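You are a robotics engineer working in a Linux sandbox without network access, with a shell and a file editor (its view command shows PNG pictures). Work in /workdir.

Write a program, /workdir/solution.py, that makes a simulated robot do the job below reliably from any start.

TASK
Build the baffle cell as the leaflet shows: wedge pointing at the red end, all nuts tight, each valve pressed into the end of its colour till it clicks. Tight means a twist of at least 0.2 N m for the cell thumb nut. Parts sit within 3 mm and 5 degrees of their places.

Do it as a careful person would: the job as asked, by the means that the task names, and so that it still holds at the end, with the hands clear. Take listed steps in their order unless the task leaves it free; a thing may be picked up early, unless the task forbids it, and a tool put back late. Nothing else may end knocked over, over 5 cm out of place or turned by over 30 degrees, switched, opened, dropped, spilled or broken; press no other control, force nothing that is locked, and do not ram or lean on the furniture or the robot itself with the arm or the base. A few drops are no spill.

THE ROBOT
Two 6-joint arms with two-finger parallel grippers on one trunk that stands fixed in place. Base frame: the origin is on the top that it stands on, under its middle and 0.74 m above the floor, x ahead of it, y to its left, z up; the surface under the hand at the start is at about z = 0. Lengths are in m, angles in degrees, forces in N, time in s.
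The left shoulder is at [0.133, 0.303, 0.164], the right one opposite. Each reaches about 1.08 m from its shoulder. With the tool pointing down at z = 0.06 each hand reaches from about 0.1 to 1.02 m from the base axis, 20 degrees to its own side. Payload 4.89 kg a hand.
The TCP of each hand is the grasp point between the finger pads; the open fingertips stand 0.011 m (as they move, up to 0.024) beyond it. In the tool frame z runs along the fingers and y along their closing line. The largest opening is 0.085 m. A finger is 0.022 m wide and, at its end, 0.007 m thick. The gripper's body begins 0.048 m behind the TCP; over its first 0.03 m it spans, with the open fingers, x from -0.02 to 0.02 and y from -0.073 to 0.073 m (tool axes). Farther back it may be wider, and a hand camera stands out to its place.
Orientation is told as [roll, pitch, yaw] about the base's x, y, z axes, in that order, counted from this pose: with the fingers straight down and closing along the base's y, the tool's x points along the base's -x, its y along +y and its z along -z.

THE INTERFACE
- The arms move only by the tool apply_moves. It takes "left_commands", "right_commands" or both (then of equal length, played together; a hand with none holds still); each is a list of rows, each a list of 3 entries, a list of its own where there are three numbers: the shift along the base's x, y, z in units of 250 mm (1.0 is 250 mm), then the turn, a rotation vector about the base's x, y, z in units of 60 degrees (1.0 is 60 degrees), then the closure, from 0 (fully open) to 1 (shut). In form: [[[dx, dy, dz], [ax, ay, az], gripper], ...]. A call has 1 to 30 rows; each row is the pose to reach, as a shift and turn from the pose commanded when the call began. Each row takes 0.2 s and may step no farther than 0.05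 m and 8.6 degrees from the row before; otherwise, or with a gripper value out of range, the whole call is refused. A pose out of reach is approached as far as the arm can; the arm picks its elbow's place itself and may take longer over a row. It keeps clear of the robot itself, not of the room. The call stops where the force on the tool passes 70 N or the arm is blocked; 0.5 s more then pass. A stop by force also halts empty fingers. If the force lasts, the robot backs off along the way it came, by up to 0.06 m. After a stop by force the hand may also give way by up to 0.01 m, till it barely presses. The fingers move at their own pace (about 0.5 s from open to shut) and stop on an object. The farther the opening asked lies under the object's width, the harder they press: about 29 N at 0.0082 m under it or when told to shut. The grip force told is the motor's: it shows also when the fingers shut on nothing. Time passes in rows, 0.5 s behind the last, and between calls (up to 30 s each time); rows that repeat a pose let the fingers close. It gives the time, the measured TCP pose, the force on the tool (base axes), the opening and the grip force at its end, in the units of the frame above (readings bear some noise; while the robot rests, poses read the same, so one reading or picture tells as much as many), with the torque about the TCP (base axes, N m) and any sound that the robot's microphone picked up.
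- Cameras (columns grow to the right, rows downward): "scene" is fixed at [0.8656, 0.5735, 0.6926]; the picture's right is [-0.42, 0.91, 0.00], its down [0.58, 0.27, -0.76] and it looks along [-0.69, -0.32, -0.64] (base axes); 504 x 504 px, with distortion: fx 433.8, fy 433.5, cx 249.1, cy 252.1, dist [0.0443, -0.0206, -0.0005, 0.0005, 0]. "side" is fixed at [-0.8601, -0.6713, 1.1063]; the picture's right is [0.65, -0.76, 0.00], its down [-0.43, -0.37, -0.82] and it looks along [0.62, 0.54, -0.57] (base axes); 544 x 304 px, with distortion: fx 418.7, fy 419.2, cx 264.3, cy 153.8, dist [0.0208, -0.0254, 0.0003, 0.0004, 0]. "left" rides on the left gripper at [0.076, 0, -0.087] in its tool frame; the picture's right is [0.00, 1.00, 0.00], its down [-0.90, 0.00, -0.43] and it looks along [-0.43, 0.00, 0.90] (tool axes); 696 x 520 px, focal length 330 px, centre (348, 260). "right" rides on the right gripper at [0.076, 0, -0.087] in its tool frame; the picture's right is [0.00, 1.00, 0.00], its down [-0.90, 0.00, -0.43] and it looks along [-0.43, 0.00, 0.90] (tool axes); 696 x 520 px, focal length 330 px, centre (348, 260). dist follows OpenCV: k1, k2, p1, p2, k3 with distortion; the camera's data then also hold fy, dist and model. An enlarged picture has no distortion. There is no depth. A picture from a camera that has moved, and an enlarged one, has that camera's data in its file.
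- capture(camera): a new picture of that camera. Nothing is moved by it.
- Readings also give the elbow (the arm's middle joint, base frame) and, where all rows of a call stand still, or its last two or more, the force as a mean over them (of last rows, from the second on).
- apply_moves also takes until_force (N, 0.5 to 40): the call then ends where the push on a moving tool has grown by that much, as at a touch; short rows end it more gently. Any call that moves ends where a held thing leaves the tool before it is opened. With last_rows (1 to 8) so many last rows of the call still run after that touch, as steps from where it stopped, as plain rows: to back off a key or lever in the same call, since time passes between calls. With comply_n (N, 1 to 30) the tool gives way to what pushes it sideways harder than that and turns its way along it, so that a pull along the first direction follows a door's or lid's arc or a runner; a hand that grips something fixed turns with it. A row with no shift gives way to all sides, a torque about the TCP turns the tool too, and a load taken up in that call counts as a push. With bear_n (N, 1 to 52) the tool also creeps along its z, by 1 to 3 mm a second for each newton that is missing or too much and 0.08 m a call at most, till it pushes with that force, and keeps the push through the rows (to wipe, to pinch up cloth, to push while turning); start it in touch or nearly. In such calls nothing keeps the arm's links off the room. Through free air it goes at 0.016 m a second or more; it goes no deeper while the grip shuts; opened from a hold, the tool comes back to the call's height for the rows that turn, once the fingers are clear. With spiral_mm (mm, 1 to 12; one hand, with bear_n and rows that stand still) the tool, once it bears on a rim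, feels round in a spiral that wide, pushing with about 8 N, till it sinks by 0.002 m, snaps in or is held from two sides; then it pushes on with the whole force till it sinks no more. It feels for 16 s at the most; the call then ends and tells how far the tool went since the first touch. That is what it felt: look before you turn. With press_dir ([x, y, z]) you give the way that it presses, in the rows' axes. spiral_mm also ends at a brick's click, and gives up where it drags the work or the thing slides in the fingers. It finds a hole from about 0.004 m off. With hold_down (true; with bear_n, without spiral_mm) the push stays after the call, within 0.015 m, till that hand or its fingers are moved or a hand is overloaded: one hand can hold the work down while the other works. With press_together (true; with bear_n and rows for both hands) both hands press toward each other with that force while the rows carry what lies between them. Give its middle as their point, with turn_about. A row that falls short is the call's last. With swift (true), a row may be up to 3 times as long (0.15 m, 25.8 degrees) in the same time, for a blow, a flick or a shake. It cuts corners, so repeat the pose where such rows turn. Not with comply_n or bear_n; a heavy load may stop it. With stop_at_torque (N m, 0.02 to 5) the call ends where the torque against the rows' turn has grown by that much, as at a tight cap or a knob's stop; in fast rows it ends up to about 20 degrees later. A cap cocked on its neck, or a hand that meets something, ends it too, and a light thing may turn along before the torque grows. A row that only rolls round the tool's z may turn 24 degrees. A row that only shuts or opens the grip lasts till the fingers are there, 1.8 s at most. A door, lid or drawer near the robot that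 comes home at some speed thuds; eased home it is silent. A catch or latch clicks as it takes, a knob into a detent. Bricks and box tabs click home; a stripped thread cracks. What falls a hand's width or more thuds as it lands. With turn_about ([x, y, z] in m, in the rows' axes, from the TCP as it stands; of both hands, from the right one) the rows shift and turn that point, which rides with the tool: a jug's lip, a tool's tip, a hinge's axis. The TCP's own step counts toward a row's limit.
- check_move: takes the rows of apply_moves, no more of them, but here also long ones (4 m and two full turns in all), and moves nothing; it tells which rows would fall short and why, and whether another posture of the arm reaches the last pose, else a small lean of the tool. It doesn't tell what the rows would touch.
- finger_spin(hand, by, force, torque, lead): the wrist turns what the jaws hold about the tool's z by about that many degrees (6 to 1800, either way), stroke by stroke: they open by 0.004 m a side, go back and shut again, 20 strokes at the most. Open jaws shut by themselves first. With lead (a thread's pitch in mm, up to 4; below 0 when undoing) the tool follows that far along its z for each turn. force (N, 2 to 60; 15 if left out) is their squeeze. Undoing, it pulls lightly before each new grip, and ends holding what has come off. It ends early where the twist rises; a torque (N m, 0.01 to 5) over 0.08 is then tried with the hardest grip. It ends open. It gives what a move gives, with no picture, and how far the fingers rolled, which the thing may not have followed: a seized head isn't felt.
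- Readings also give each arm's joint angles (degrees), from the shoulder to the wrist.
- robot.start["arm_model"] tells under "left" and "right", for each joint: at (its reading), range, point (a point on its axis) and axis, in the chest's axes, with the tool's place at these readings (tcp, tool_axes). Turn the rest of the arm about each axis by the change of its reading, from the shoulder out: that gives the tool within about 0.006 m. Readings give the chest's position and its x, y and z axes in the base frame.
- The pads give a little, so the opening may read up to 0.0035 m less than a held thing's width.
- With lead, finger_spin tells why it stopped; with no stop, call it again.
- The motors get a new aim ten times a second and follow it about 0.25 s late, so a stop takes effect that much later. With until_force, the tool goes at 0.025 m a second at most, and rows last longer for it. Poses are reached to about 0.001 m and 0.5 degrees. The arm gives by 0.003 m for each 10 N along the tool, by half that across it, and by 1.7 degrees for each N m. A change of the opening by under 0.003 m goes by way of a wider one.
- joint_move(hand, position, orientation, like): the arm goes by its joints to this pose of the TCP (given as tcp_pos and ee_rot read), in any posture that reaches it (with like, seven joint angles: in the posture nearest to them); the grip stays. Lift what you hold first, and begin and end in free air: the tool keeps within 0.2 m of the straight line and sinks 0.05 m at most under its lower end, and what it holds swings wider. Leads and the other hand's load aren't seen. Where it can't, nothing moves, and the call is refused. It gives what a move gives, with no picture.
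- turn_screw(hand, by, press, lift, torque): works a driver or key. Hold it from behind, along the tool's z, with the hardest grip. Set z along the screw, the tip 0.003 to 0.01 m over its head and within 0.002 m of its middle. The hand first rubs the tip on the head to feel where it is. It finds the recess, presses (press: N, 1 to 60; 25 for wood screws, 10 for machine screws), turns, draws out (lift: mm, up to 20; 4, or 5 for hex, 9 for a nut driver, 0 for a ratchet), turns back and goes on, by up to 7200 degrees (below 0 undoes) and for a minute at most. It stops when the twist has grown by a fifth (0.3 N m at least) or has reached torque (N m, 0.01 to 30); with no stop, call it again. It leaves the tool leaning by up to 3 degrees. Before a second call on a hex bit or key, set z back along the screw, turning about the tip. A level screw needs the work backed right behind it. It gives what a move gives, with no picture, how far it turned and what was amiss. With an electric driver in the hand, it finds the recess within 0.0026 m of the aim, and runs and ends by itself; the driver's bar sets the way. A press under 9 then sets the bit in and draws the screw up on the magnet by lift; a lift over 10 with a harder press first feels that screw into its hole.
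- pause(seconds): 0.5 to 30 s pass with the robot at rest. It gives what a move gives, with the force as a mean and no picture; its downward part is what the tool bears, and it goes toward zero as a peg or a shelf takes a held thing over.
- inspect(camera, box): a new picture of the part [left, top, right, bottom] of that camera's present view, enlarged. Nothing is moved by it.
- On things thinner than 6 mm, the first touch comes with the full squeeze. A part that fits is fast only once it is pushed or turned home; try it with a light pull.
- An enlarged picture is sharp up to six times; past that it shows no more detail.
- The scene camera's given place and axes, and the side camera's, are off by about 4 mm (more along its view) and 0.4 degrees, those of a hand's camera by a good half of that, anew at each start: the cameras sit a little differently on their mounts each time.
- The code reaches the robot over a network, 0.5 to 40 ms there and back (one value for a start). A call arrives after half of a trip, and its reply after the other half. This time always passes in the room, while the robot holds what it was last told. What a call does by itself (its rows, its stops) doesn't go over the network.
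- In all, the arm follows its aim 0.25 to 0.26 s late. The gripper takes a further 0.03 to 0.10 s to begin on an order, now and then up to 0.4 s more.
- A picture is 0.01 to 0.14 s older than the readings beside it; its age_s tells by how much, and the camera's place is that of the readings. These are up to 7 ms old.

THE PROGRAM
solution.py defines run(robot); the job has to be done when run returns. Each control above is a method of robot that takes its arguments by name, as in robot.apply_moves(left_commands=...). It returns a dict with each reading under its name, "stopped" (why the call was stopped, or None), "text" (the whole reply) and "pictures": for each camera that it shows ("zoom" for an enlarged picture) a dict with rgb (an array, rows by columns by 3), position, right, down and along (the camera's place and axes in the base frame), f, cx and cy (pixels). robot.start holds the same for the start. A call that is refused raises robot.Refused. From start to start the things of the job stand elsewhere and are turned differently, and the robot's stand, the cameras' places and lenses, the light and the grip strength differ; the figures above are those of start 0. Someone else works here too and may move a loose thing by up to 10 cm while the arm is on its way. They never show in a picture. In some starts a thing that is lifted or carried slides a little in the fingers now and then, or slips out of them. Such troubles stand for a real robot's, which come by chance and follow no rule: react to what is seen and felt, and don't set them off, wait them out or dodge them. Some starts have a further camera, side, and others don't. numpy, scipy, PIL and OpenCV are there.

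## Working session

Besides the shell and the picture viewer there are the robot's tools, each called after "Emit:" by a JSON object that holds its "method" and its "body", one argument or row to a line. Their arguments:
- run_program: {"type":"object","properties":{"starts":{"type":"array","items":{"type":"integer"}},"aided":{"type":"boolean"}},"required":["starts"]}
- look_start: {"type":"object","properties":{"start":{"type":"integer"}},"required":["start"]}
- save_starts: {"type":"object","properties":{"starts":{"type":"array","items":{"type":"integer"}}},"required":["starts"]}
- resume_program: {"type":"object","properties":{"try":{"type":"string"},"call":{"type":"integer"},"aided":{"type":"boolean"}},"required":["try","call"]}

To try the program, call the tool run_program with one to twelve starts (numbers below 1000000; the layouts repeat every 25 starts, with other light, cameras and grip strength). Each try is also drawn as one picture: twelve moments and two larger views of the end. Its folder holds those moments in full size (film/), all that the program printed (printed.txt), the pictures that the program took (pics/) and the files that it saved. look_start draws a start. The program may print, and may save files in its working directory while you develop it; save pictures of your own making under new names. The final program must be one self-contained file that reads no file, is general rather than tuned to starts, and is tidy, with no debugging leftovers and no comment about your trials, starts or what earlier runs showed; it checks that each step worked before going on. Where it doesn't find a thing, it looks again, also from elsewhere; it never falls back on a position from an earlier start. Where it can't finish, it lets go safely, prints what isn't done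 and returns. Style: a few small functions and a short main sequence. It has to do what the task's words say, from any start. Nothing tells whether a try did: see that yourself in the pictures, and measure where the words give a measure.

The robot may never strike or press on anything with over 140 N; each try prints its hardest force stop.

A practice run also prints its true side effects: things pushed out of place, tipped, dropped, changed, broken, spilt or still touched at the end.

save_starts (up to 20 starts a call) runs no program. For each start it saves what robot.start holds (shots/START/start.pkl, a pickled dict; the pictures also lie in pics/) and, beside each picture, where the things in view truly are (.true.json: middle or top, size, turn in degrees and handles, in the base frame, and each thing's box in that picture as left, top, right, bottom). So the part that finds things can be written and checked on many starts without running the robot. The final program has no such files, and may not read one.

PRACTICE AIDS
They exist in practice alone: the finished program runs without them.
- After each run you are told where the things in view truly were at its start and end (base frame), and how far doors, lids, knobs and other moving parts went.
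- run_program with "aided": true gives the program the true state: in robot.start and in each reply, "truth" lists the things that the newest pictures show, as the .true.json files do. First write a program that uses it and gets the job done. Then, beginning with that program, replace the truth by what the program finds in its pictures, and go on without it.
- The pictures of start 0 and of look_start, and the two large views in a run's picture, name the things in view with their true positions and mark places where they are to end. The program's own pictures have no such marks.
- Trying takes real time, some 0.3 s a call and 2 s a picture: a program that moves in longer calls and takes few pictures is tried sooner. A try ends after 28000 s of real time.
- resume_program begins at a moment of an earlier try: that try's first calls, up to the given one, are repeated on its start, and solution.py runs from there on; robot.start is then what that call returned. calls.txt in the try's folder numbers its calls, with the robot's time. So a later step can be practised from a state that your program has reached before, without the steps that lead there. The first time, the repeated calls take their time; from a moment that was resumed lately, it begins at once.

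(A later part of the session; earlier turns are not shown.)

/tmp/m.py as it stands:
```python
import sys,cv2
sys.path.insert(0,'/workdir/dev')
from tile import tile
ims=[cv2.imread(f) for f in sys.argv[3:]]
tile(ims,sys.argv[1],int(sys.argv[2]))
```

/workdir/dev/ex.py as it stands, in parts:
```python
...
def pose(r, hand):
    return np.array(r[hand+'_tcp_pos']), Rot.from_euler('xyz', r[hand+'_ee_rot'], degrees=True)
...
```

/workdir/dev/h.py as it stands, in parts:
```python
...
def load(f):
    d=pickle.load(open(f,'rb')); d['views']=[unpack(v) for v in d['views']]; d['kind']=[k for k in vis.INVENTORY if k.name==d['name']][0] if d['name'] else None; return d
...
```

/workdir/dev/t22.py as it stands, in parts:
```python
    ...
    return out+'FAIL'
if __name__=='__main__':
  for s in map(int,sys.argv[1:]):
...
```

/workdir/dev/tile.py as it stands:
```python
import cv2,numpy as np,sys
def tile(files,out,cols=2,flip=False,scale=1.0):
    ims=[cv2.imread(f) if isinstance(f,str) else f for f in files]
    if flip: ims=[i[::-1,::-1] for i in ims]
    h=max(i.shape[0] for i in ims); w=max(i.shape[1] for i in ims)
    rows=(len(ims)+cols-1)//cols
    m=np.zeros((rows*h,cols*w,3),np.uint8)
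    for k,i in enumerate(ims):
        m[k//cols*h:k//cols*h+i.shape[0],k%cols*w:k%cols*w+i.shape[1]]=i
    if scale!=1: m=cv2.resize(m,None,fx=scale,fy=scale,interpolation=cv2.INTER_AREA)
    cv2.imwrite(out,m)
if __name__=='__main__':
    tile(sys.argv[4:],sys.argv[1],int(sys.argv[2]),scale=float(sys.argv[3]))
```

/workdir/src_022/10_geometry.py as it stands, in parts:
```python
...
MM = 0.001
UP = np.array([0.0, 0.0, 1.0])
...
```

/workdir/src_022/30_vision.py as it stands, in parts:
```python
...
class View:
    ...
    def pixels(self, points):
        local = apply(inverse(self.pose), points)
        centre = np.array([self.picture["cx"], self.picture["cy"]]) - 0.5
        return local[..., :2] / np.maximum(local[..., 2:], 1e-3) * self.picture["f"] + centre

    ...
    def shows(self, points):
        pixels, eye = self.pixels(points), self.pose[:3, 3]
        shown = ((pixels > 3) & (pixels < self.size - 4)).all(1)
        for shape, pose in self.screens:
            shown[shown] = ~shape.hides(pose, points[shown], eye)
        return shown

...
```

```bash
cd /workdir/runs; cat ../dev/t10.py; for d in 022_* 020_*; do grep -E " examine " $d/log.txt | grep -v "cell base" | awk -v d=$d '{for(i=1;i<=NF;i++) if($i=="left"||$i=="right"){m=$(i+1)}; if(m<0.68 && m>0.4) print d, $0}' | sed -E 's/\[ *[0-9.]+ #[0-9]+\] //; s/moved.*//' ; done | cut -c1-130
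```

```text
import h,time
from vis import *
ims=[]
for f in sorted(sum([glob.glob(f'/workdir/runs/{r}_examine.pkl') for r in sys.argv[2:]],[])):
    d=h.load(f)
    if sys.argv[1] not in d['name'] or d['name']=='cell base': continue
    k=d['kind']; V=d['views']; t0=time.process_time()
    P=recognise(k,d['guess'],V); dt=time.process_time()-t0
    ch=np.abs(apply(P,k.shape.corners).mean(0)-apply(d['pose'],k.shape.corners).mean(0)).max()>0.001 or abs(tilt(P)-tilt(d['pose']))>3 or (k in VALVES and gap(P,d['pose'])[1]>3)
    if ch or os.environ.get('ALL') or match(k.shape,P,V)<0.6:
      print(f.split('runs/')[1][:-12],d['name'],'was',round(match(k.shape,d['pose'],V),2),(d['pose'][:3,3]/MM).round(1),round(tilt(d['pose'])),'now',round(match(k.shape,P,V),2),(P[:3,3]/MM).round(1),round(tilt(P)),round(dt,1),flush=True)
      ims.append(np.hstack([draw(v,[(k.shape,P)]) for v in V]))
for i,m in enumerate(ims): cv2.imwrite(f'/tmp/r{i:02d}.jpg',m)
022_start154 o004 examine red valve right 0.63 [468.5 -42.2  -0. ] [  0.   -0.  179.5] 
022_start154 o005 examine blue valve right 0.64 [449.  172.8  -0. ] [ 0.   0.  83.6] 
022_start154 o020 examine blue valve left 0.65 [449.  172.9  -0. ] [-0.  -0.  83.4] 
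022_start154 o033 examine red valve left 0.65 [468.6 -42.   -0. ] [ -0.   -0.  179.5] 
022_start154 o034 examine blue valve left 0.58 [449.1 173.   -0. ] [-0.  -0.  83.7] 
022_start154 o048 examine spacer strip right 0.65 [297.9  25.2  12.5] [ 0.  -0.  82.5] 
022_start154 o055 examine spacer strip right 0.67 [228.6   9.9  13. ] [ 4.3  4.  82.2] 
022_start154 o065 examine red valve left 0.64 [468.4 -41.9  -0. ] [  -0.     0.  -179.4] 
022_start154 o094 examine red valve left 0.65 [468.5 -41.9  -0. ] [  0.   -0.  179.5] 
022_start154 o095 examine blue valve left 0.64 [448.9 172.9  -0. ] [-0.  -0.  83.5] 
022_start154 o098 examine thumb nut left 0.52 [505.2 -53.1   4.4] [ 14.6  27.  -81.2] 
022_start154 o102 examine red valve left 0.63 [468.4 -41.9  -0. ] [  0.   -0.  179.8] 
022_start154 o103 examine blue valve left 0.59 [449.1 172.7  -0. ] [-0.  -0.  83.5] 
022_start154 o125 examine red valve left 0.66 [468.4 -42.   -0. ] [  -0.     0.  -179.2] 
022_start154 o131 examine red valve left 0.64 [280.  150.6  22.7] [  0.    0.  -98.8] 
022_start154 o138 examine blue valve left 0.61 [247.7 -87.2  22.5] [  0.    0.  -96.6] 
022_start159 o012 examine red valve left 0.64 [417.4  -6.1  -0. ] [  0.    0.  166.6] 
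022_start159 o046 examine red valve left 0.64 [417.5  -5.9  -0. ] [  0.   -0.  166.6] 
022_start159 o053 examine blue valve left 0.67 [357.  148.7  -0. ] [-0.  -0.  66.6] 
022_start159 o058 examine red valve left 0.63 [417.7  -6.3  -0. ] [ -0.    0.  166.5] 
022_start159 o059 examine blue valve left 0.67 [357.  148.6  -0. ] [-0.  -0.  66.6] 
022_start159 o089 examine blue valve left 0.66 [356.9 148.6  -0. ] [-0.  -0.  66.6] 
022_start159 o109 examine red valve left 0.63 [417.7  -6.2  -0. ] [ -0.    0.  166.5] 
022_start159 o110 examine blue valve left 0.67 [356.8 148.8  -0. ] [-0.  -0.  66.5] 
022_start159 o125 examine red valve left 0.6 [417.2  -6.2  -0. ] [ -0.   -0.  166.6] 
022_start159 o132 examine blue valve left 0.63 [356.8 148.7  -0. ] [-0.   0.  66.2] 
022_start160 o005 examine blue valve right 0.62 [437.  178.4  -0. ] [  0.    0.  -17.4] 
022_start161 o004 examine red valve right 0.54 [382.4  93.8  -0. ] [ -0.    0.  161.9] 
022_start161 o050 examine spacer strip right 0.67 [163.5 -22.2  12.6] [ 0. -0. 49.] 
022_start161 o071 examine red valve left 0.67 [383.4  94.   -0. ] [  0.   0. 163.] 
022_start161 o101 examine red valve left 0.52 [383.4  94.   -0. ] [ -0.   -0.  162.9] 
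022_start161 o107 examine red valve left 0.67 [267.2  48.5  22.8] [   0.    -0.  -131.4] 
022_start161 o108 examine blue valve left 0.65 [414.8 -15.    7.9] [  -0.     0.  -107.8] 
022_start161 o114 examine blue valve left 0.61 [ 111.2 -133.6   22.7] [  -0.    -0.  -131.2] 
022_start162 o004 examine red valve right 0.61 [397.7 200.2  -0. ] [  0.   -0.  -76.4] 
022_start162 o005 examine blue valve right 0.58 [477.4 176.   -0. ] [ -0.    0.  -93.5] 
022_start162 o033 examine red valve left 0.6 [398.3 199.9  -0. ] [ -0.   -0.  -76.3] 
022_start162 o034 examine blue valve left 0.65 [477.9 175.8  -0. ] [ -0.    0.  -94.6] 
022_start162 o049 examine red valve left 0.59 [398.3 199.8  -0. ] [ -0.   -0.  -76.3] 
022_start162 o050 examine blue valve left 0.62 [478.  175.9  -0. ] [  0.    0.  -94.7] 
022_start162 o051 examine spacer strip left 0.65 [268.8  77.7  12.5] [ -0.    0.  128.1] 
022_start162 o093 examine red valve left 0.62 [398.4 200.   -0. ] [ -0.   -0.  -76.4] 
022_start162 o094 examine blue valve left 0.63 [477.9 175.9  -0. ] [  0.   -0.  -94.5] 
022_start162 o099 examine thumb nut right 0.63 [ 371.  -142.8   14.5] [ 1.3 91.3 -0.9] 
022_start162 o106 examine red valve right 0.65 [397.5 200.1  -0. ] [  0.   -0.  -76.7] 
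022_start162 o117 examine red valve left 0.64 [148.4 140.2  39.3] [73.  41.8 44.5] 
022_start162 o125 examine red valve left 0.65 [232.7 192.6   6.5] [67.3 63.  67.5] 
022_start162 o126 examine blue valve left 0.67 [477.8 176.   -0. ] [  0.    0.  -94.8] 
022_start162 o134 examine blue valve left 0.62 [478.2 175.9  -0. ] [  0.   -0.  -94.2] 
022_start163 o004 examine red valve right 0.63 [474.3  22.   -0. ] [ 0.  -0.  55.8] 
022_start163 o008 examine wedge baffle left 0.48 [ 242.3 -405.4   -1.1] [  46.7 -109.2  107.3] 
022_start163 o012 examine red valve left 0.56 [474.5  22.5  -0. ] [-0.  -0.  55.4] 
022_start163 o027 examine red valve left 0.56 [474.2  22.4  -0. ] [-0.  -0.  55.2] 
022_start163 o042 examine red valve left 0.59 [474.3  22.5  -0. ] [-0.  -0.  55.3] 
022_start163 o059 examine red valve left 0.58 [474.2  22.5  -0. ] [-0.  -0.  55.1] 
022_start163 o109 examine red valve left 0.62 [474.3  22.7  -0. ] [-0.   0.  55.4] 
022_start163 o125 examine red valve right 0.55 [474.1  21.9  -0. ] [-0.  -0.  55.2] 
022_start163 o138 examine blue valve left 0.61 [ 94.9 -40.3  22.5] [  -0.     0.  -173.2] 
022_start164 o004 examine red valve right 0.62 [361.6 124.5  -0. ] [  -0.     0.  -173.3] 
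022_start164 o062 examine window left 0.43 [498.2 203.3  31.5] [-127.   -15.8  107.3] 
022_start164 o077 examine window right 0.44 [350.1 152.   10.7] [-117.7  -23.6  121.7] 
022_start165 o004 examine red valve right 0.57 [463.3  18.3  -0. ] [-0.   0.  28.7] 
022_start165 o005 examine blue valve right 0.67 [431.1 183.2  -0. ] [ -0.   -0.  114.8] 
022_start165 o019 examine red valve left 0.6 [463.1  18.9  -0. ] [-0.  -0.  26.6] 
022_start165 o020 examine blue valve left 0.63 [431.2 184.2  -0. ] [ -0.  -0. 115.] 
022_start165 o025 examine red valve left 0.58 [463.   18.8  -0. ] [-0.  -0.  27.8] 
022_start165 o026 examine blue valve left 0.65 [431.2 184.   -0. ] [ -0.   -0.  114.7] 
022_start165 o031 examine red valve left 0.59 [463.1  18.8  -0. ] [-0. -0. 26.] 
022_start165 o032 examine blue valve left 0.62 [431.2 183.9  -0. ] [  0.  -0. 115.] 
022_start165 o037 examine red valve left 0.63 [463.2  18.9  -0. ] [-0.  -0.  27.4] 
022_start165 o038 examine blue valve left 0.66 [431.3 184.   -0. ] [ -0.   -0.  114.8] 
022_start165 o043 examine red valve left 0.64 [463.   18.9  -0. ] [-0. -0. 28.] 
022_start165 o044 examine blue valve left 0.51 [431.2 184.2  -0. ] [ -0.   -0.  115.6] 
022_start166 o004 examine red valve right 0.63 [432.4  72.7  -0. ] [-0.   0.  -4.1] 
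022_start166 o005 examine blue valve right 0.63 [459.2 151.   -0. ] [ -0.   -0.  -85.9] 
022_start166 o019 examine blue valve left 0.63 [459.7 150.5  -0. ] [ -0.    0.  -84.2] 
022_start166 o026 examine blue valve left 0.56 [459.8 150.6  -0. ] [ -0.   -0.  -84.6] 
022_start166 o041 examine blue valve left 0.53 [459.5 150.6  -0. ] [  0.  -0. -85.] 
022_start166 o047 examine blue valve left 0.6 [459.6 150.4  -0. ] [ -0.    0.  -84.2] 
022_start166 o052 examine red valve left 0.63 [432.8  72.5  -0. ] [-0.   0.  -4.8] 
022_start166 o053 examine blue valve left 0.51 [459.7 150.6  -0. ] [  0.   -0.  -84.9] 
022_start166 o059 examine blue valve left 0.57 [459.8 150.7  -0. ] [ -0.   -0.  -84.7] 
022_start166 o081 examine blue valve left 0.49 [459.4 150.5  -0. ] [ -0.   -0.  -84.8] 
022_start166 o119 examine blue valve left 0.55 [459.6 150.6  -0. ] [  0.   -0.  -85.2] 
022_start166 o136 examine blue valve left 0.61 [459.4 150.6  -0. ] [ -0.    0.  -84.4] 
022_start166 o149 examine blue valve left 0.6 [459.6 150.6  -0. ] [  0.   -0.  -85.5] 
022_start166 o166 examine blue valve left 0.54 [459.4 150.6  -0. ] [ -0.   -0.  -85.3] 
022_start166 o173 examine blue valve left 0.57 [459.7 150.6  -0. ] [  0.    0.  -84.3] 
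022_start166 o178 examine thumb nut right 0.64 [161.2 102.6  14.3] [-67.6  66.   72. ] 
022_start167 o004 examine red valve right 0.6 [441.4 -12.8  -0. ] [ 0.   0.  33.5] 
022_start167 o005 examine blue valve right 0.62 [471.4 130.   -0. ] [  -0.     0.  -173.5] 
022_start167 o020 examine blue valve left 0.65 [471.8 131.   -0. ] [  -0.     0.  -174.1] 
022_start167 o027 examine red valve left 0.62 [442.  -12.4  -0. ] [-0.   0.  33.4] 
022_start167 o028 examine blue valve left 0.58 [471.8 130.5  -0. ] [   0.     0.  -173.5] 
022_start167 o036 examine blue valve left 0.6 [472.1 130.5  -0. ] [   0.    0. -174.] 
022_start167 o044 examine blue valve left 0.65 [471.9 130.7  -0. ] [   0.     0.  -173.6] 
022_start167 o073 examine blue valve left 0.66 [471.8 130.6  -0. ] [   0.     0.  -173.6] 
022_start169 o004 examine red valve right 0.62 [464.3 254.   -0. ] [-0.   0.  56.1] 
022_start169 o005 examine blue valve right 0.61 [391.  398.7  -0. ] [  -0.     0.  -164.8] 
022_start169 o013 examine blue valve left 0.6 [391.4 399.3  -0. ] [  -0.     0.  -164.8] 
022_start169 o014 examine wedge baffle left 0.51 [360.4 137.9  14.2] [ 66.6 111.7 -42.5] 
022_start169 o019 examine blue valve left 0.6 [391.4 399.3  -0. ] [  -0.     0.  -164.8] 
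022_start169 o027 examine blue valve left 0.61 [391.5 399.1  -0. ] [  -0.     0.  -164.8] 
022_start169 o035 examine blue valve left 0.65 [391.4 399.3  -0. ] [  -0.     0.  -164.9] 
022_start169 o042 examine blue valve left 0.61 [391.5 399.2  -0. ] [  -0.     0.  -164.8] 
022_start169 o070 examine red valve left 0.67 [464.7 254.6  -0. ] [-0.  -0.  55.7] 
022_start169 o071 examine blue valve left 0.67 [391.3 399.1  -0. ] [  -0.    -0.  -164.5] 
022_start171 o004 examine red valve right 0.61 [480.5 112.3  -0. ] [-0.  -0.  11.8] 
022_start171 o005 examine blue valve right 0.63 [492.5 249.5  -0. ] [ 0.   0.  41.5] 
022_start171 o012 examine red valve left 0.6 [480.5 112.9  -0. ] [-0.   0.  11.8] 
022_start171 o013 examine blue valve left 0.58 [492.7 250.4  -0. ] [-0.  -0.  41.4] 
022_start171 o018 examine red valve left 0.65 [480.4 112.8  -0. ] [ 0. -0. 12.] 
022_start171 o019 examine blue valve left 0.66 [492.6 250.4  -0. ] [-0. -0. 42.] 
022_start171 o033 examine red valve left 0.61 [480.6 113.1  -0. ] [-0.  -0.  12.7] 
022_start171 o034 examine blue valve left 0.59 [492.7 250.1  -0. ] [-0.  -0.  41.3] 
022_start171 o062 examine red valve left 0.59 [480.7 112.8  -0. ] [ 0.  -0.  12.1] 
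022_start171 o063 examine blue valve left 0.56 [492.6 250.3  -0. ] [-0.  -0.  41.7] 
022_start171 o066 examine spacer strip left 0.56 [611.2 580.9   3. ] [   4.8 -114.2 -134. ] 
022_start171 o071 examine red valve left 0.65 [480.6 112.8  -0. ] [-0.  -0.  12.3] 
022_start171 o072 examine blue valve left 0.62 [492.8 250.2  -0. ] [ 0.   0.  41.9] 
022_start171 o073 examine spacer strip left 0.47 [584.8 580.9  -6.2] [87.5 10.2 -5.7] 
022_start171 o076 examine red valve left 0.6 [480.6 112.9  -0. ] [-0.  -0.  12.5] 
022_start171 o077 examine blue valve left 0.57 [492.6 250.2  -0. ] [-0.  -0.  41.4] 
022_start171 o080 examine red valve left 0.6 [480.6 113.1  -0. ] [-0.   0.  12.4] 
022_start171 o081 examine blue valve left 0.57 [492.9 250.2  -0. ] [-0.  -0.  41.2] 
022_start171 o086 examine red valve left 0.6 [480.6 113.1  -0. ] [-0.   0.  12.8] 
022_start171 o087 examine blue valve left 0.58 [492.9 250.3  -0. ] [-0.  -0.  41.7] 
020_start125 o042 examine red valve left 0.67 [414.5 259.8  -0. ] [  0.    0.  -86.4] 
020_start126 o005 examine blue valve right 0.59 [424.2 346.6  10.9] [100.1 -11.7  81.2] 
020_start126 o103 examine blue valve right 0.66 [431.  355.2   5.9] [78.4 34.7 38.6] 
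020_start126 o113 examine blue valve right 0.47 [235.8 408.5  22.1] [-2.2  3.6 48.4] 
020_start127 o025 examine red valve left 0.63 [437.8 112.3  -0. ] [ 0.  -0.  53.7] 
020_start127 o027 examine bar baffle left 0.54 [132.4 158.5  16. ] [-0.   0.  -2.1] 
020_start127 o031 examine red valve left 0.62 [437.7 112.3   0. ] [ 0.  -0.  53.5] 
020_start127 o033 examine bar baffle left 0.55 [132.1 158.5  16. ] [-0.   0.  -2.1] 
020_start127 o037 examine red valve left 0.62 [437.7 112.2  -0. ] [ 0.  -0.  53.7] 
020_start127 o039 examine bar baffle left 0.54 [132.4 158.6  16.2] [-0.   0.  -2.2] 
020_start127 o043 examine red valve left 0.63 [437.9 112.4  -0. ] [-0.  -0.  53.3] 
020_start127 o045 examine bar baffle left 0.54 [132.4 158.6  15.8] [-0.   0.  -1.9] 
020_start127 o049 examine red valve left 0.63 [437.8 112.3  -0. ] [ 0.  -0.  53.7] 
020_start127 o051 examine bar baffle left 0.53 [132.3 158.5  16.2] [ 0.  -0.  -1.8] 
020_start128 o004 examine red valve right 0.67 [415.5 229.5  -0. ] [0.  0.  4.8] 
020_start128 o043 examine spacer strip right 0.63 [257.5  87.7  17.4] [  0.   -0.  -77.3] 
020_start128 o050 examine red valve left 0.63 [415.8 229.2  -0. ] [-0.  -0.   4.6] 
020_start128 o052 examine spacer strip left 0.55 [260.4  87.9  12.6] [ -0.    0.  102.4] 
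020_start128 o066 examine red valve left 0.57 [415.7 228.9  -0. ] [-0.  -0.   6.3] 
020_start128 o124 examine red valve left 0.51 [415.5 228.8  -0. ] [ 0.  -0.   5.6] 
020_start128 o130 examine red valve left 0.66 [312.5 -21.   22.1] [ -0.   -0.  104.1] 
020_start128 o137 examine blue valve left 0.66 [258.6 213.1  22.9] [  0.    0.  103.2] 
020_start130 o004 examine red valve right 0.63 [420.1 243.7   0. ] [-0.   0.  46.4] 
020_start130 o031 examine spacer strip left 0.46 [137.1 587.    0. ] [-0.  -0.  97.6] 
020_start130 o047 examine red valve left 0.67 [420.6 244.2  -0. ] [-0.  -0.  45.5] 
020_start130 o048 examine blue valve left 0.66 [385.2 356.5  -0. ] [   0.    -0.  -131.6] 
020_start130 o055 examine spacer strip left 0.59 [322.4 316.   17.6] [  1.2   3.7 -85.5] 
020_start130 o070 examine red valve left 0.67 [420.7 244.2  -0. ] [-0.   0.  45.5] 
020_start130 o085 examine spacer strip left 0.64 [254.7 311.7  16.7] [-4.2  2.6 93.2] 
020_start130 o161 examine blue valve left 0.64 [296.7 193.   22.7] [  0.    0.  -89.2] 
020_start131 o004 examine red valve right 0.58 [463.6 -14.6  -0. ] [-0. -0. 26.] 
020_start131 o005 examine blue valve right 0.65 [389.9 205.9   4.5] [  70.4   69.8 -135.5] 
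020_start131 o040 examine spacer strip right 0.61 [268.  106.2  16.5] [-0.4 -4.8 88.9] 
020_start131 o052 examine spacer strip right 0.55 [268.7 104.6  17.2] [ 1.7 -4.8 88.9] 
020_start131 o067 examine red valve left 0.62 [463.2 -15.5  -0. ] [-0.   0.  26.1] 
020_start131 o068 examine blue valve left 0.6 [389.7 205.6   5.4] [  72.1   69.  -131.8] 
020_start131 o131 examine red valve right 0.64 [463.2 -14.7  -0. ] [-0.  -0.  26.2] 
020_start131 o138 examine blue valve right 0.56 [386.2 209.9   8.5] [ 87.3  48.9 -89.2] 
020_start131 o141 examine blue valve left 0.56 [385.6 209.5   7.5] [ 82.4  58.9 -98.2] 
020_start131 o142 examine blue valve left 0.65 [384.2 210.5   8.1] [ 81.8  62.1 -97.1] 
020_start131 o145 examine blue valve left 0.56 [386.1 209.6   8. ] [ 83.4  58.5 -97.9] 
020_start131 o146 examine blue valve left 0.65 [384.1 210.3   8.4] [ 81.7  62.1 -97.4] 
020_start131 o149 examine blue valve left 0.55 [384.8 210.    7.9] [ 81.8  59.9 -97.9] 
020_start131 o150 examine blue valve left 0.65 [384.3 210.5   8.5] [ 81.9  62.5 -97.1] 
020_start131 o153 examine blue valve left 0.57 [384.3 210.    7. ] [ 80.9  59.9 -97.5] 
020_start131 o154 examine blue valve left 0.65 [384.2 210.7   8. ] [ 82.   62.7 -97. ] 
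020_start131 o157 examine blue valve left 0.41 [361.5 172.1 -38.3] [7.3 0.5 4.1] 
020_start131 o158 examine blue valve right 0.59 [384.1 210.7   6.9] [ 79.9  59.7 -97.7] 
020_start131 o159 examine blue valve right 0.51 [390.8 207.   16.8] [ -63.9 -111.3  118. ] 
020_start132 o004 examine red valve right 0.59 [413.1  97.2   7.7] [ 34.7 -79.2  24.5] 
020_start132 o005 examine blue valve right 0.67 [408.2 245.5  -0. ] [  -0.     0.  -135.1] 
020_start132 o076 examine red valve left 0.61 [413.2  96.6   7.4] [ 34.4 -79.3  25. ] 
020_start132 o077 examine blue valve left 0.64 [408.5 244.6  -0. ] [   0.    -0.  -134.3] 
020_start132 o108 examine red valve left 0.66 [293.3 239.4  22.2] [ -0.    0.  -85.3] 
020_start132 o109 examine blue valve left 0.63 [408.5 244.6  -0. ] [   0.     0.  -134.8] 
020_start132 o115 examine blue valve left 0.59 [298.   -0.6  22.7] [ -0.   -0.  -88.7] 
020_start133 o004 examine red valve right 0.57 [413.2 270.8  -0. ] [ -0.    0.  161.8] 
020_start133 o005 examine blue valve right 0.6 [485.9 388.5  -0. ] [ 0. -0. -3.] 
020_start133 o021 examine red valve left 0.58 [412.9 271.3   0. ] [  0.   0. 163.] 
020_start133 o022 examine blue valve left 0.52 [485.6 389.5  -0. ] [ -0.   -0.  177.4] 
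020_start133 o040 examine red valve left 0.64 [412.9 271.4  -0. ] [  0.   -0.  162.5] 
020_start133 o041 examine blue valve left 0.53 [485.8 389.4  -0. ] [ 0.   0.  -1.8] 
020_start133 o045 examine red valve left 0.65 [413.1 271.5  -0. ] [ -0.   -0.  163.1] 
020_start133 o046 examine blue valve left 0.6 [485.6 389.5  -0. ] [-0.  -0.  -3.3] 
020_start133 o050 examine red valve left 0.65 [412.9 271.3  -0. ] [  0.    0.  162.6] 
020_start133 o051 examine blue valve left 0.56 [485.6 389.5  -0. ] [-0.   0.  -1.7] 
020_start133 o055 examine red valve left 0.6 [413.  271.5  -0. ] [ -0.   -0.  163.2] 
020_start133 o056 examine blue valve left 0.55 [485.6 389.4  -0. ] [ 0.  -0.  -4.2] 
020_start133 o060 examine red valve left 0.65 [412.9 271.4  -0. ] [ -0.   -0.  162.9] 
020_start133 o061 examine blue valve left 0.65 [485.7 389.5  -0. ] [-0.  -0.  -2.9] 
020_start143 o004 examine red valve right 0.64 [415.5  12.4  -0. ] [  0.    0.  128.5] 
020_start143 o005 examine blue valve right 0.56 [484.  162.9  -0. ] [ -0.   -0.  108.2] 
020_start143 o019 examine blue valve left 0.56 [483.3 163.3  -0. ] [ -0.   -0.  107.8] 
020_start145 o038 examine spacer strip left 0.48 [127.5 603.8  -0. ] [ 0.  -0.  82.5] 
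020_start145 o056 examine spacer strip left 0.65 [299.5 348.4  15.6] [ -3.2  -3.9 -86.8] 
020_start145 o124 examine red valve right 0.64 [270.4 224.1  22.4] [ 0.  -0.  94.9] 
020_start148 o004 examine red valve right 0.57 [449.1 -24.1  -0. ] [-0.  -0.  77.4] 
020_start148 o005 examine blue valve right 0.58 [476.3 177.9  -0. ] [-0.  0. 34.] 
020_start148 o032 examine red valve left 0.67 [448.8 -24.6  -0. ] [-0.   0.  76.6] 
020_start148 o033 examine blue valve left 0.63 [476.3 177.4  -0. ] [-0.  -0.  33.9] 
020_start148 o045 examine blue valve left 0.63 [476.3 177.5  -0. ] [-0. -0. 34.] 
020_start148 o049 examine red valve left 0.64 [448.8 -24.5  -0. ] [ 0.   0.  76.8] 
020_start148 o055 examine blue valve left 0.61 [476.3 177.3  -0. ] [-0. -0. 34.] 
020_start148 o060 examine blue valve left 0.65 [476.  177.2  -0. ] [-0.  -0.  33.8] 
020_start148 o064 examine red valve left 0.65 [448.7 -24.6  -0. ] [ 0.  0. 77.] 
```

```bash
cd /workdir/runs; grep -E "examine diamond" 022_start167/log.txt | sed 's/moved.*//' | cut -c1-130; grep -E "examine thumb|lower|look_in_hand thumb|Setback|heard" 022_start166/log.txt | sed 's/moved.*//' | awk -F'[][]' '{split($2,a," "); if (a[1]>1570) print}' | cut -c1-140; python3 /tmp/m.py /tmp/x.jpg 2 022_start154/o098_examine.jpg 022_start163/o008_examine.jpg 022_start169/o014_examine.jpg 022_start171/o066_examine.jpg 022_start167/o021_examine.jpg 022_start167/o029_examine.jpg
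```

```text
[ 245.1 #138] o013 examine diamond baffle left 0.85 [ 151.9 -134.9   -0. ] [-0.  -0.  78.5] 
[ 373.5 #206] o021 examine diamond baffle left 0.73 [383.7  79.7  11.3] [-59.6  71.  -13.3] 
[ 406.0 #223] o023 examine diamond baffle left 0.0 [358.2 -25.8  11.1] [ 82.4 -38.3  23.5] 
[ 426.2 #232] o024 examine diamond baffle right 0.0 [352.5 -29.8  11.1] [98.4 36.  90.7] 
[ 527.1 #281] o029 examine diamond baffle left 0.71 [389.9  80.8  11.9] [ 99.3 -17.1 -75.9] 
[ 558.7 #298] o031 examine diamond baffle left 0.0 [385.8  11.   11.8] [ 82.4 -38.3  23.5] 
[ 580.1 #307] o032 examine diamond baffle right 0.0 [380.    7.   11.8] [98.4 36.  90.7] 
[ 679.2 #356] o037 examine diamond baffle left 0.76 [384.3  62.6  10.9] [ 90.4  85.4 118.8] 
[ 713.0 #373] o039 examine diamond baffle left 0.0 [358.5 -42.9  10.7] [ 82.4 -38.3  23.5] 
[ 733.7 #382] o040 examine diamond baffle right 0.0 [352.8 -46.9  10.7] [98.4 36.  90.7] 
[ 830.4 #431] o045 examine diamond baffle left 0.89 [384.6  52.1  -0. ] [ 0.   0.  -6.3] 
[ 880.4 #469] o051 examine diamond baffle left 0.99 [289.1  84.8  11.4] [  0.   -0.  -95.3] 
[1579.1 #921] Setback: the thumb nut is not in the hand.
[1676.9 #973] o120 examine thumb nut left 0.92 [ 447.9 -182.5   -0. ] [ 0.   0.  -0.6] 
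[1701.9 #990] o124 look_in_hand thumb nut left 0.79 [-0.7 -0.5 31.5] [ 68.4 165.6   0.6] 
[1725.5 #995] lower False 11.9
[1742.7 #1010] o127 look_in_hand thumb nut left 0.79 [-0.2 -0.5 31.5] [ 68.3 165.6   0.7] 
[1766.6 #1015] lower False 12.1
[1783.9 #1030] o130 look_in_hand thumb nut left 0.74 [-1.4 -0.5 31.4] [ 68.2 165.4   0.8] 
[1807.8 #1035] lower False 11.5
[1819.0 #1045] Setback: the thumb nut does not go into its place.
[1825.5 #1049] o132 look_in_hand thumb nut left 0.88 [-1.4 -0.6 31.4] [ 68.  165.2   0.9] 
[1930.1 #1104] o137 examine thumb nut left 0.96 [217.6 107.6  -0. ] [0.  0.  0.8] 
[1953.3 #1121] o141 look_in_hand thumb nut left 0.79 [-0.2 -0.5 27.6] [ -68.7 -166.3   -0.3] 
[1977.0 #1126] lower False 13.8
[1994.2 #1141] o144 look_in_hand thumb nut left 0.81 [-1.  -0.6 27.5] [ 68.7 166.3   0.4] 
[1999.4 #1144] Setback: the left arm stopped in row 2 (left hand): the force on the tool changed by as much as was asked; the commanded pose
[2007.8 #1149] o145 look_in_hand thumb nut left 0.9 [-1.1 -0.5 27.5] [ 68.6 166.2   0.5] 
[2110.4 #1204] o150 examine thumb nut left 0.98 [370.5 306.4  -0. ] [0.  0.  0.6] 
[2133.5 #1221] o154 look_in_hand thumb nut left 0.78 [-0.1 -0.6 27.8] [  -0.  -179.9   -0.5] 
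[2157.6 #1226] lower False 11.3
[2175.3 #1241] o157 look_in_hand thumb nut left 0.89 [-0.9 -0.6 24.2] [ -0.2 178.7   0.5] 
[2199.1 #1246] lower False 14.6
[2216.2 #1261] o160 look_in_hand thumb nut left 0.84 [-0.9 -0.6 24.2] [ -0.2 178.7   0.5] 
[2239.8 #1266] lower False 14.5
[2250.8 #1276] Setback: the thumb nut does not go into its place.
[2256.3 #1280] o162 look_in_hand thumb nut left 0.92 [-0.8 -0.6 24.2] [ -0.3 178.8   0.5] 
[2364.0 #1336] o167 examine thumb nut left 0.93 [218.2 106.3  -0. ] [ 0.  -0.   0.2] 
[2385.6 #1348] Setback: the left arm stopped in row 7 (left hand): the held thing left the tool; the commanded pose is now the measured one.
[2486.6 #1399] o174 examine thumb nut left 0.81 [165.2  63.8  13.5] [-118.3  129.6    5. ] 
[2522.0 #1416] o177 look_in_hand thumb nut right 0.68 [ 0.2  0.3 17.3] [ -0.2 -45.1  -0. ] 
[2541.2 #1428] o178 examine thumb nut right 0.64 [161.2 102.6  14.3] [-67.6  66.   72. ] 
[2570.8 #1445] o182 look_in_hand thumb nut right 0.52 [ 6.4 -0.  30.7] [   0.5 -134.8    0.2] 
[2593.0 #1451] lower False 8.4
[2611.8 #1466] o185 look_in_hand thumb nut right 0.68 [-2.7  0.1 29.8] [  -1.3 -138.2   -0.2] 
[2636.4 #1471] lower False 14.6
[2654.6 #1486] o188 look_in_hand thumb nut right 0.57 [-1.4  0.1 27.4] [  -1.8 -136.    -0.2] 
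[2678.6 #1491] lower False 13.9
[2690.5 #1501] Setback: the thumb nut does not go into its place.
[2699.7 #1506] o190 look_in_hand thumb nut right 0.65 [-3.6  0.2 27.3] [  -1.8 -135.8   -0.1] 
```

View /tmp/x.jpg

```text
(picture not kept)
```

```bash
cd /workdir/runs; grep -E "things" 022_start166/log.txt | sed -n '6,7p' | cut -c1-420; grep -E "things" 022_start164/log.txt | sed -n '3,4p' | cut -c1-420;  grep -E "things" 022_start171/log.txt | sed -n '5,6p' | cut -c1-420; grep -E "things" 022_start167/log.txt | tail -1 | cut -c1-420; grep -E "things" 022_start169/log.txt | sed -n '2,3p' | cut -c1-460; grep -E "o098|things" 022_start154/log.txt | sed -n '5,6p' | cut -c1-420;  grep -E "DROP|Setback|stroke|Stopped" 022_start169/log.txt 022_start171/log.txt | cut -c14-140
```

```text
[ 846.0 #464] o050 things 9.6 [('cell base', 326, 105, 0), ('leaflet', 509, 84, 0), ('spacer strip', 236, 393, 0), ('spacer strip', 119, 171, 0), ('bar baffle', 353, 54, 13), ('thumb nut', 380, -78, 0), ('thumb nut', 449, -183, 0), ('thumb nut', 440, 3, 0), ('thumb nut', 449, -45, 0), ('red valve', 431, 72, 4), ('blue valve', 458, 150, 4), ('window', 416, 399, 0), ('fitting stand', 425, 168, 0)]
[ 960.6 #524] o056 things 8.9 [('cell base', 326, 105, 0), ('leaflet', 509, 84, 0), ('spacer strip', 236, 393, 0), ('spacer strip', 119, 171, 0), ('bar baffle', 353, 54, 13), ('thumb nut', 449, -45, 0), ('thumb nut', 449, -183, 0), ('thumb nut', 440, 3, 0), ('thumb nut', 380, -78, 0), ('red valve', 434, 72, 4), ('blue valve', 458, 150, 4), ('window', 419, 399, 0), ('fitting stand', 425, 168, 0)]
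[ 710.5 #427] o053 things 18.4 [('cell base', 272, 108, 0), ('leaflet', 488, 69, 0), ('thumb nut', 413, -114, 0), ('thumb nut', 425, -24, 0), ('thumb nut', 275, -120, 0), ('thumb nut', 311, -249, 0), ('red valve', 362, 123, 4), ('blue valve', 425, 201, 4), ('window', -76, 102, 0), ('fitting stand', 425, 171, 0)]
[ 832.1 #477] o058 things 17.4 [('cell base', 272, 108, 0), ('leaflet', 488, 72, 0), ('thumb nut', 425, -24, 0), ('thumb nut', 311, -249, 0), ('thumb nut', 413, -114, 0), ('thumb nut', 278, -120, 0), ('red valve', 362, 123, 4), ('blue valve', 425, 201, 4), ('window', 488, 201, 0), ('fitting stand', 425, 171, 0)]
[ 853.2 #504] o060 things 9.6 [('cell base', 296, 132, 0), ('leaflet', 530, 141, 0), ('spacer strip', 584, 597, 0), ('thumb nut', 404, 105, 0), ('thumb nut', 293, -117, 0), ('thumb nut', 494, -81, 0), ('thumb nut', 338, -63, 0), ('red valve', 479, 114, 4), ('blue valve', 491, 249, 4), ('window', 389, 504, 0), ('fitting stand', 425, 219, 0)]
[1019.0 #586] o069 things 11.8 [('cell base', 296, 132, 0), ('leaflet', 530, 141, 0), ('spacer strip', 584, 576, 0), ('thumb nut', 293, -117, 0), ('thumb nut', 338, -63, 0), ('thumb nut', 494, -81, 0), ('thumb nut', 404, 105, 0), ('red valve', 479, 111, 4), ('blue valve', 485, 249, 4), ('window', 389, 504, 0), ('fitting stand', 428, 219, 0)]
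[1099.5 #605] o070 things 10.6 [('cell base', 287, 84, 0), ('leaflet', 515, 36, 0), ('spacer strip', 152, 606, 0), ('thumb nut', 350, -315, 0), ('thumb nut', 371, -150, 0), ('thumb nut', 419, -81, 0), ('thumb nut', 287, -102, 0), ('red valve', 443, -12, 4), ('blue valve', 470, 129, 4), ('window', 392, 378, 0), ('fitting stand', 425, 120, 0)]
[ 249.1 #131] o010 things 13.7 [('cell base', 299, 321, 0), ('leaflet', 527, 318, 0), ('spacer strip', 173, 255, 0), ('spacer strip', 155, 564, 0), ('wedge baffle', 359, 135, 0), ('diamond baffle', 251, 72, 0), ('bar baffle', 290, -6, 0), ('thumb nut', 356, 78, 0), ('thumb nut', 401, 21, 0), ('thumb nut', 455, 54, 0), ('thumb nut', 239, -327, 0), ('red valve', 464, 255, 4), ('blue valve', 392, 399, 4), ('window', 338, 594, 0), ('fitting stand', 425, 369, 0
[ 367.8 #186] o016 things 12.5 [('cell base', 299, 321, 0), ('leaflet', 527, 318, 0), ('spacer strip', 173, 255, 0), ('spacer strip', 155, 561, 0), ('wedge baffle', 287, 240, 13), ('diamond baffle', 251, 72, 0), ('bar baffle', 290, -6, 0), ('thumb nut', 455, 54, 0), ('thumb nut', 362, 135, 0), ('thumb nut', 356, 78, 0), ('thumb nut', 401, 21, 0), ('red valve', 464, 255, 4), ('blue valve', 392, 399, 4), ('window', 338, 594, 0), ('fitting stand', 425, 369, 0
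[1178.2 #712] o092 things 5.6 [('cell base', 266, 30, 0), ('leaflet', 521, -27, 0), ('thumb nut', 236, -399, 0), ('thumb nut', 506, -330, 0), ('thumb nut', 506, -81, 0), ('red valve', 467, -42, 4), ('blue valve', 449, 174, 4), ('fitting stand', 425, 72, 0)]
[1251.1 #754] o098 examine thumb nut left 0.52 [505.2 -53.1   4.4] [ 14.6  27.  -81.2] moved [  0.4   4.5 -10. ] [-63.5  -2.   -0.1]
log.txt:[ 188.4 #103] DROP wedge baffle 20 26 [272.2 240.1 120. ]
log.txt:[ 197.6 #107] Setback: the wedge baffle is not in the hand.
log.txt:[ 303.5 #157] stroke wedge baffle left [360.4 135.6  51.7] [ 46.6 173.9   0. ] [69. 40.  0.] 0.9
log.txt:[ 314.9 #161] Setback: the wedge baffle is not where it was.
log.txt:[ 418.2 #212] stroke wedge baffle left [285.2 235.8  64.6] [  0. 180.   0.] [ 34. 126.   0.] 0.6
log.txt:[ 484.1 #239] Setback: the wedge baffle is not where it was.
log.txt:[ 591.4 #287] stroke wedge baffle left [280.  255.9  46.2] [  46.6 -173.9   -0. ] [ 65. 113.   0.] 0.7
log.txt:[ 647.3 #313] Setback: the wedge baffle is not where it was.
log.txt:[ 777.8 #373] Setback: the wedge baffle is not in the hand.
log.txt:[1091.1 #571] DROP spacer strip 5 15 [249.5 258.8 120. ]
log.txt:[1094.9 #574] Setback: the spacer strip is not in the hand.
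log.txt:[1289.5 #679] Setback: the left arm has no free way to [-0.04  0.22  0.46].
log.txt:[1292.8 #683] Setback: the left arm has no free way to [-0.04  0.22  0.46].
log.txt:[1294.7 #687] Setback: the left arm has no free way to [-0.04  0.22  0.46].
log.txt:[1296.6 #691] Setback: the left arm has no free way to [-0.04  0.22  0.46].
log.txt:[1298.6 #695] Setback: the left arm has no free way to [-0.04  0.22  0.46].
log.txt:[1300.5 #699] Setback: the left arm has no free way to [-0.04  0.22  0.46].
log.txt:[1300.5 #699] Stopped: the spacer strip could not be fitted. Not done: spacer strip, window, thumb nut, thumb nut, thum
log.txt:[ 182.5 #103] DROP wedge baffle 11 21 [278.8 113.1 120. ]
log.txt:[ 187.5 #106] Setback: the wedge baffle is not in the hand.
log.txt:[ 304.2 #164] Setback: the fingers met something beside the wedge baffle.
log.txt:[ 479.5 #273] DROP diamond baffle 17 25 [288.9 129.4 120. ]
log.txt:[ 485.3 #276] Setback: the diamond baffle is not in the hand.
log.txt:[ 799.5 #478] DROP spacer strip 14 28 [281.2 201.  120. ]
log.txt:[ 805.9 #481] Setback: the spacer strip is not in the hand.
log.txt:[ 903.1 #530] stroke spacer strip left [582.8 623.3  28. ] [  46.6 -173.9   -0. ] [  2. -35.  12.] 0.2
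log.txt:[ 931.5 #546] stroke spacer strip left [608.9 607.7  30.9] [  46.6 -173.9   -0. ] [  3. -35.  12.] 0.1
log.txt:[ 976.1 #565] Setback: the spacer strip is not where it was.
log.txt:[1069.2 #612] Setback: no hand can get at the spacer strip.
log.txt:[1179.1 #660] Setback: the spacer strip is not where it was.
log.txt:[1272.4 #708] stroke spacer strip left [583.8 603.1  28.2] [  46.6 -173.9   -0. ] [  3. -35.  12.] 0.1
log.txt:[1281.8 #712] Setback: the spacer strip is not where it was.
log.txt:[1390.2 #764] stroke spacer strip left [584.  602.7  29. ] [  46.6 -173.9   -0. ] [  3. -35.  12.] 0.1
log.txt:[1399.3 #768] Setback: the spacer strip is not where it was.
log.txt:[1399.3 #768] Stopped: the spacer strip could not be fitted. Not done: spacer strip, window, thumb nut, thumb nut, thum
```

```bash
cd /workdir/dev; cat > t26.py <<'EOF'
"""crop the cell out of the survey views"""
from h import *
import re
def cell_of(run,o):
    L=[l for l in open(f'/workdir/runs/{run}/log.txt') if f'{o} things' in l][0]
    return np.array(eval(L[L.index('[(',10):])[0][1:])*MM
if __name__=='__main__':
  ims=[]
  for a in sys.argv[1:]:
    run,o=a.split('/'); d=load(f'/workdir/runs/{run}/{o}_survey.pkl'); c=cell_of(run,o)
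    V=sorted(d['views'],key=lambda v:np.linalg.norm(v.pose[:3,3]-c))
    V=[v for v in V if v.shows(c[None]+0.03*UP)[0]][:3]
    for v in V+V[:3-len(V)]:
        u=v.pixels(c[None])[0]; M=np.float32([[1.7,0,250-1.7*u[0]],[0,1.7,190-1.7*u[1]]])
        ims.append(cv2.warpAffine(v.picture['rgb'][:,:,::-1],M,(500,380)))
  cv2.imwrite('/tmp/x.jpg',np.vstack([np.hstack(ims[i:i+3]) for i in range(0,len(ims),3)]))
EOF
grep things ../runs/022_start166/log.txt | cut -c1-30 | tail -5; python3 t26.py 022_start164/o053 022_start171/o060 022_start167/o070 022_start166/o116 022_start169/o010
```

```text
[1632.0 #947] o116 things 7.2 
[1885.2 #1078] o133 things 6.6
[2068.7 #1178] o146 things 5.5
[2317.9 #1310] o163 things 6.9
[2439.2 #1373] o170 things 6.0
```

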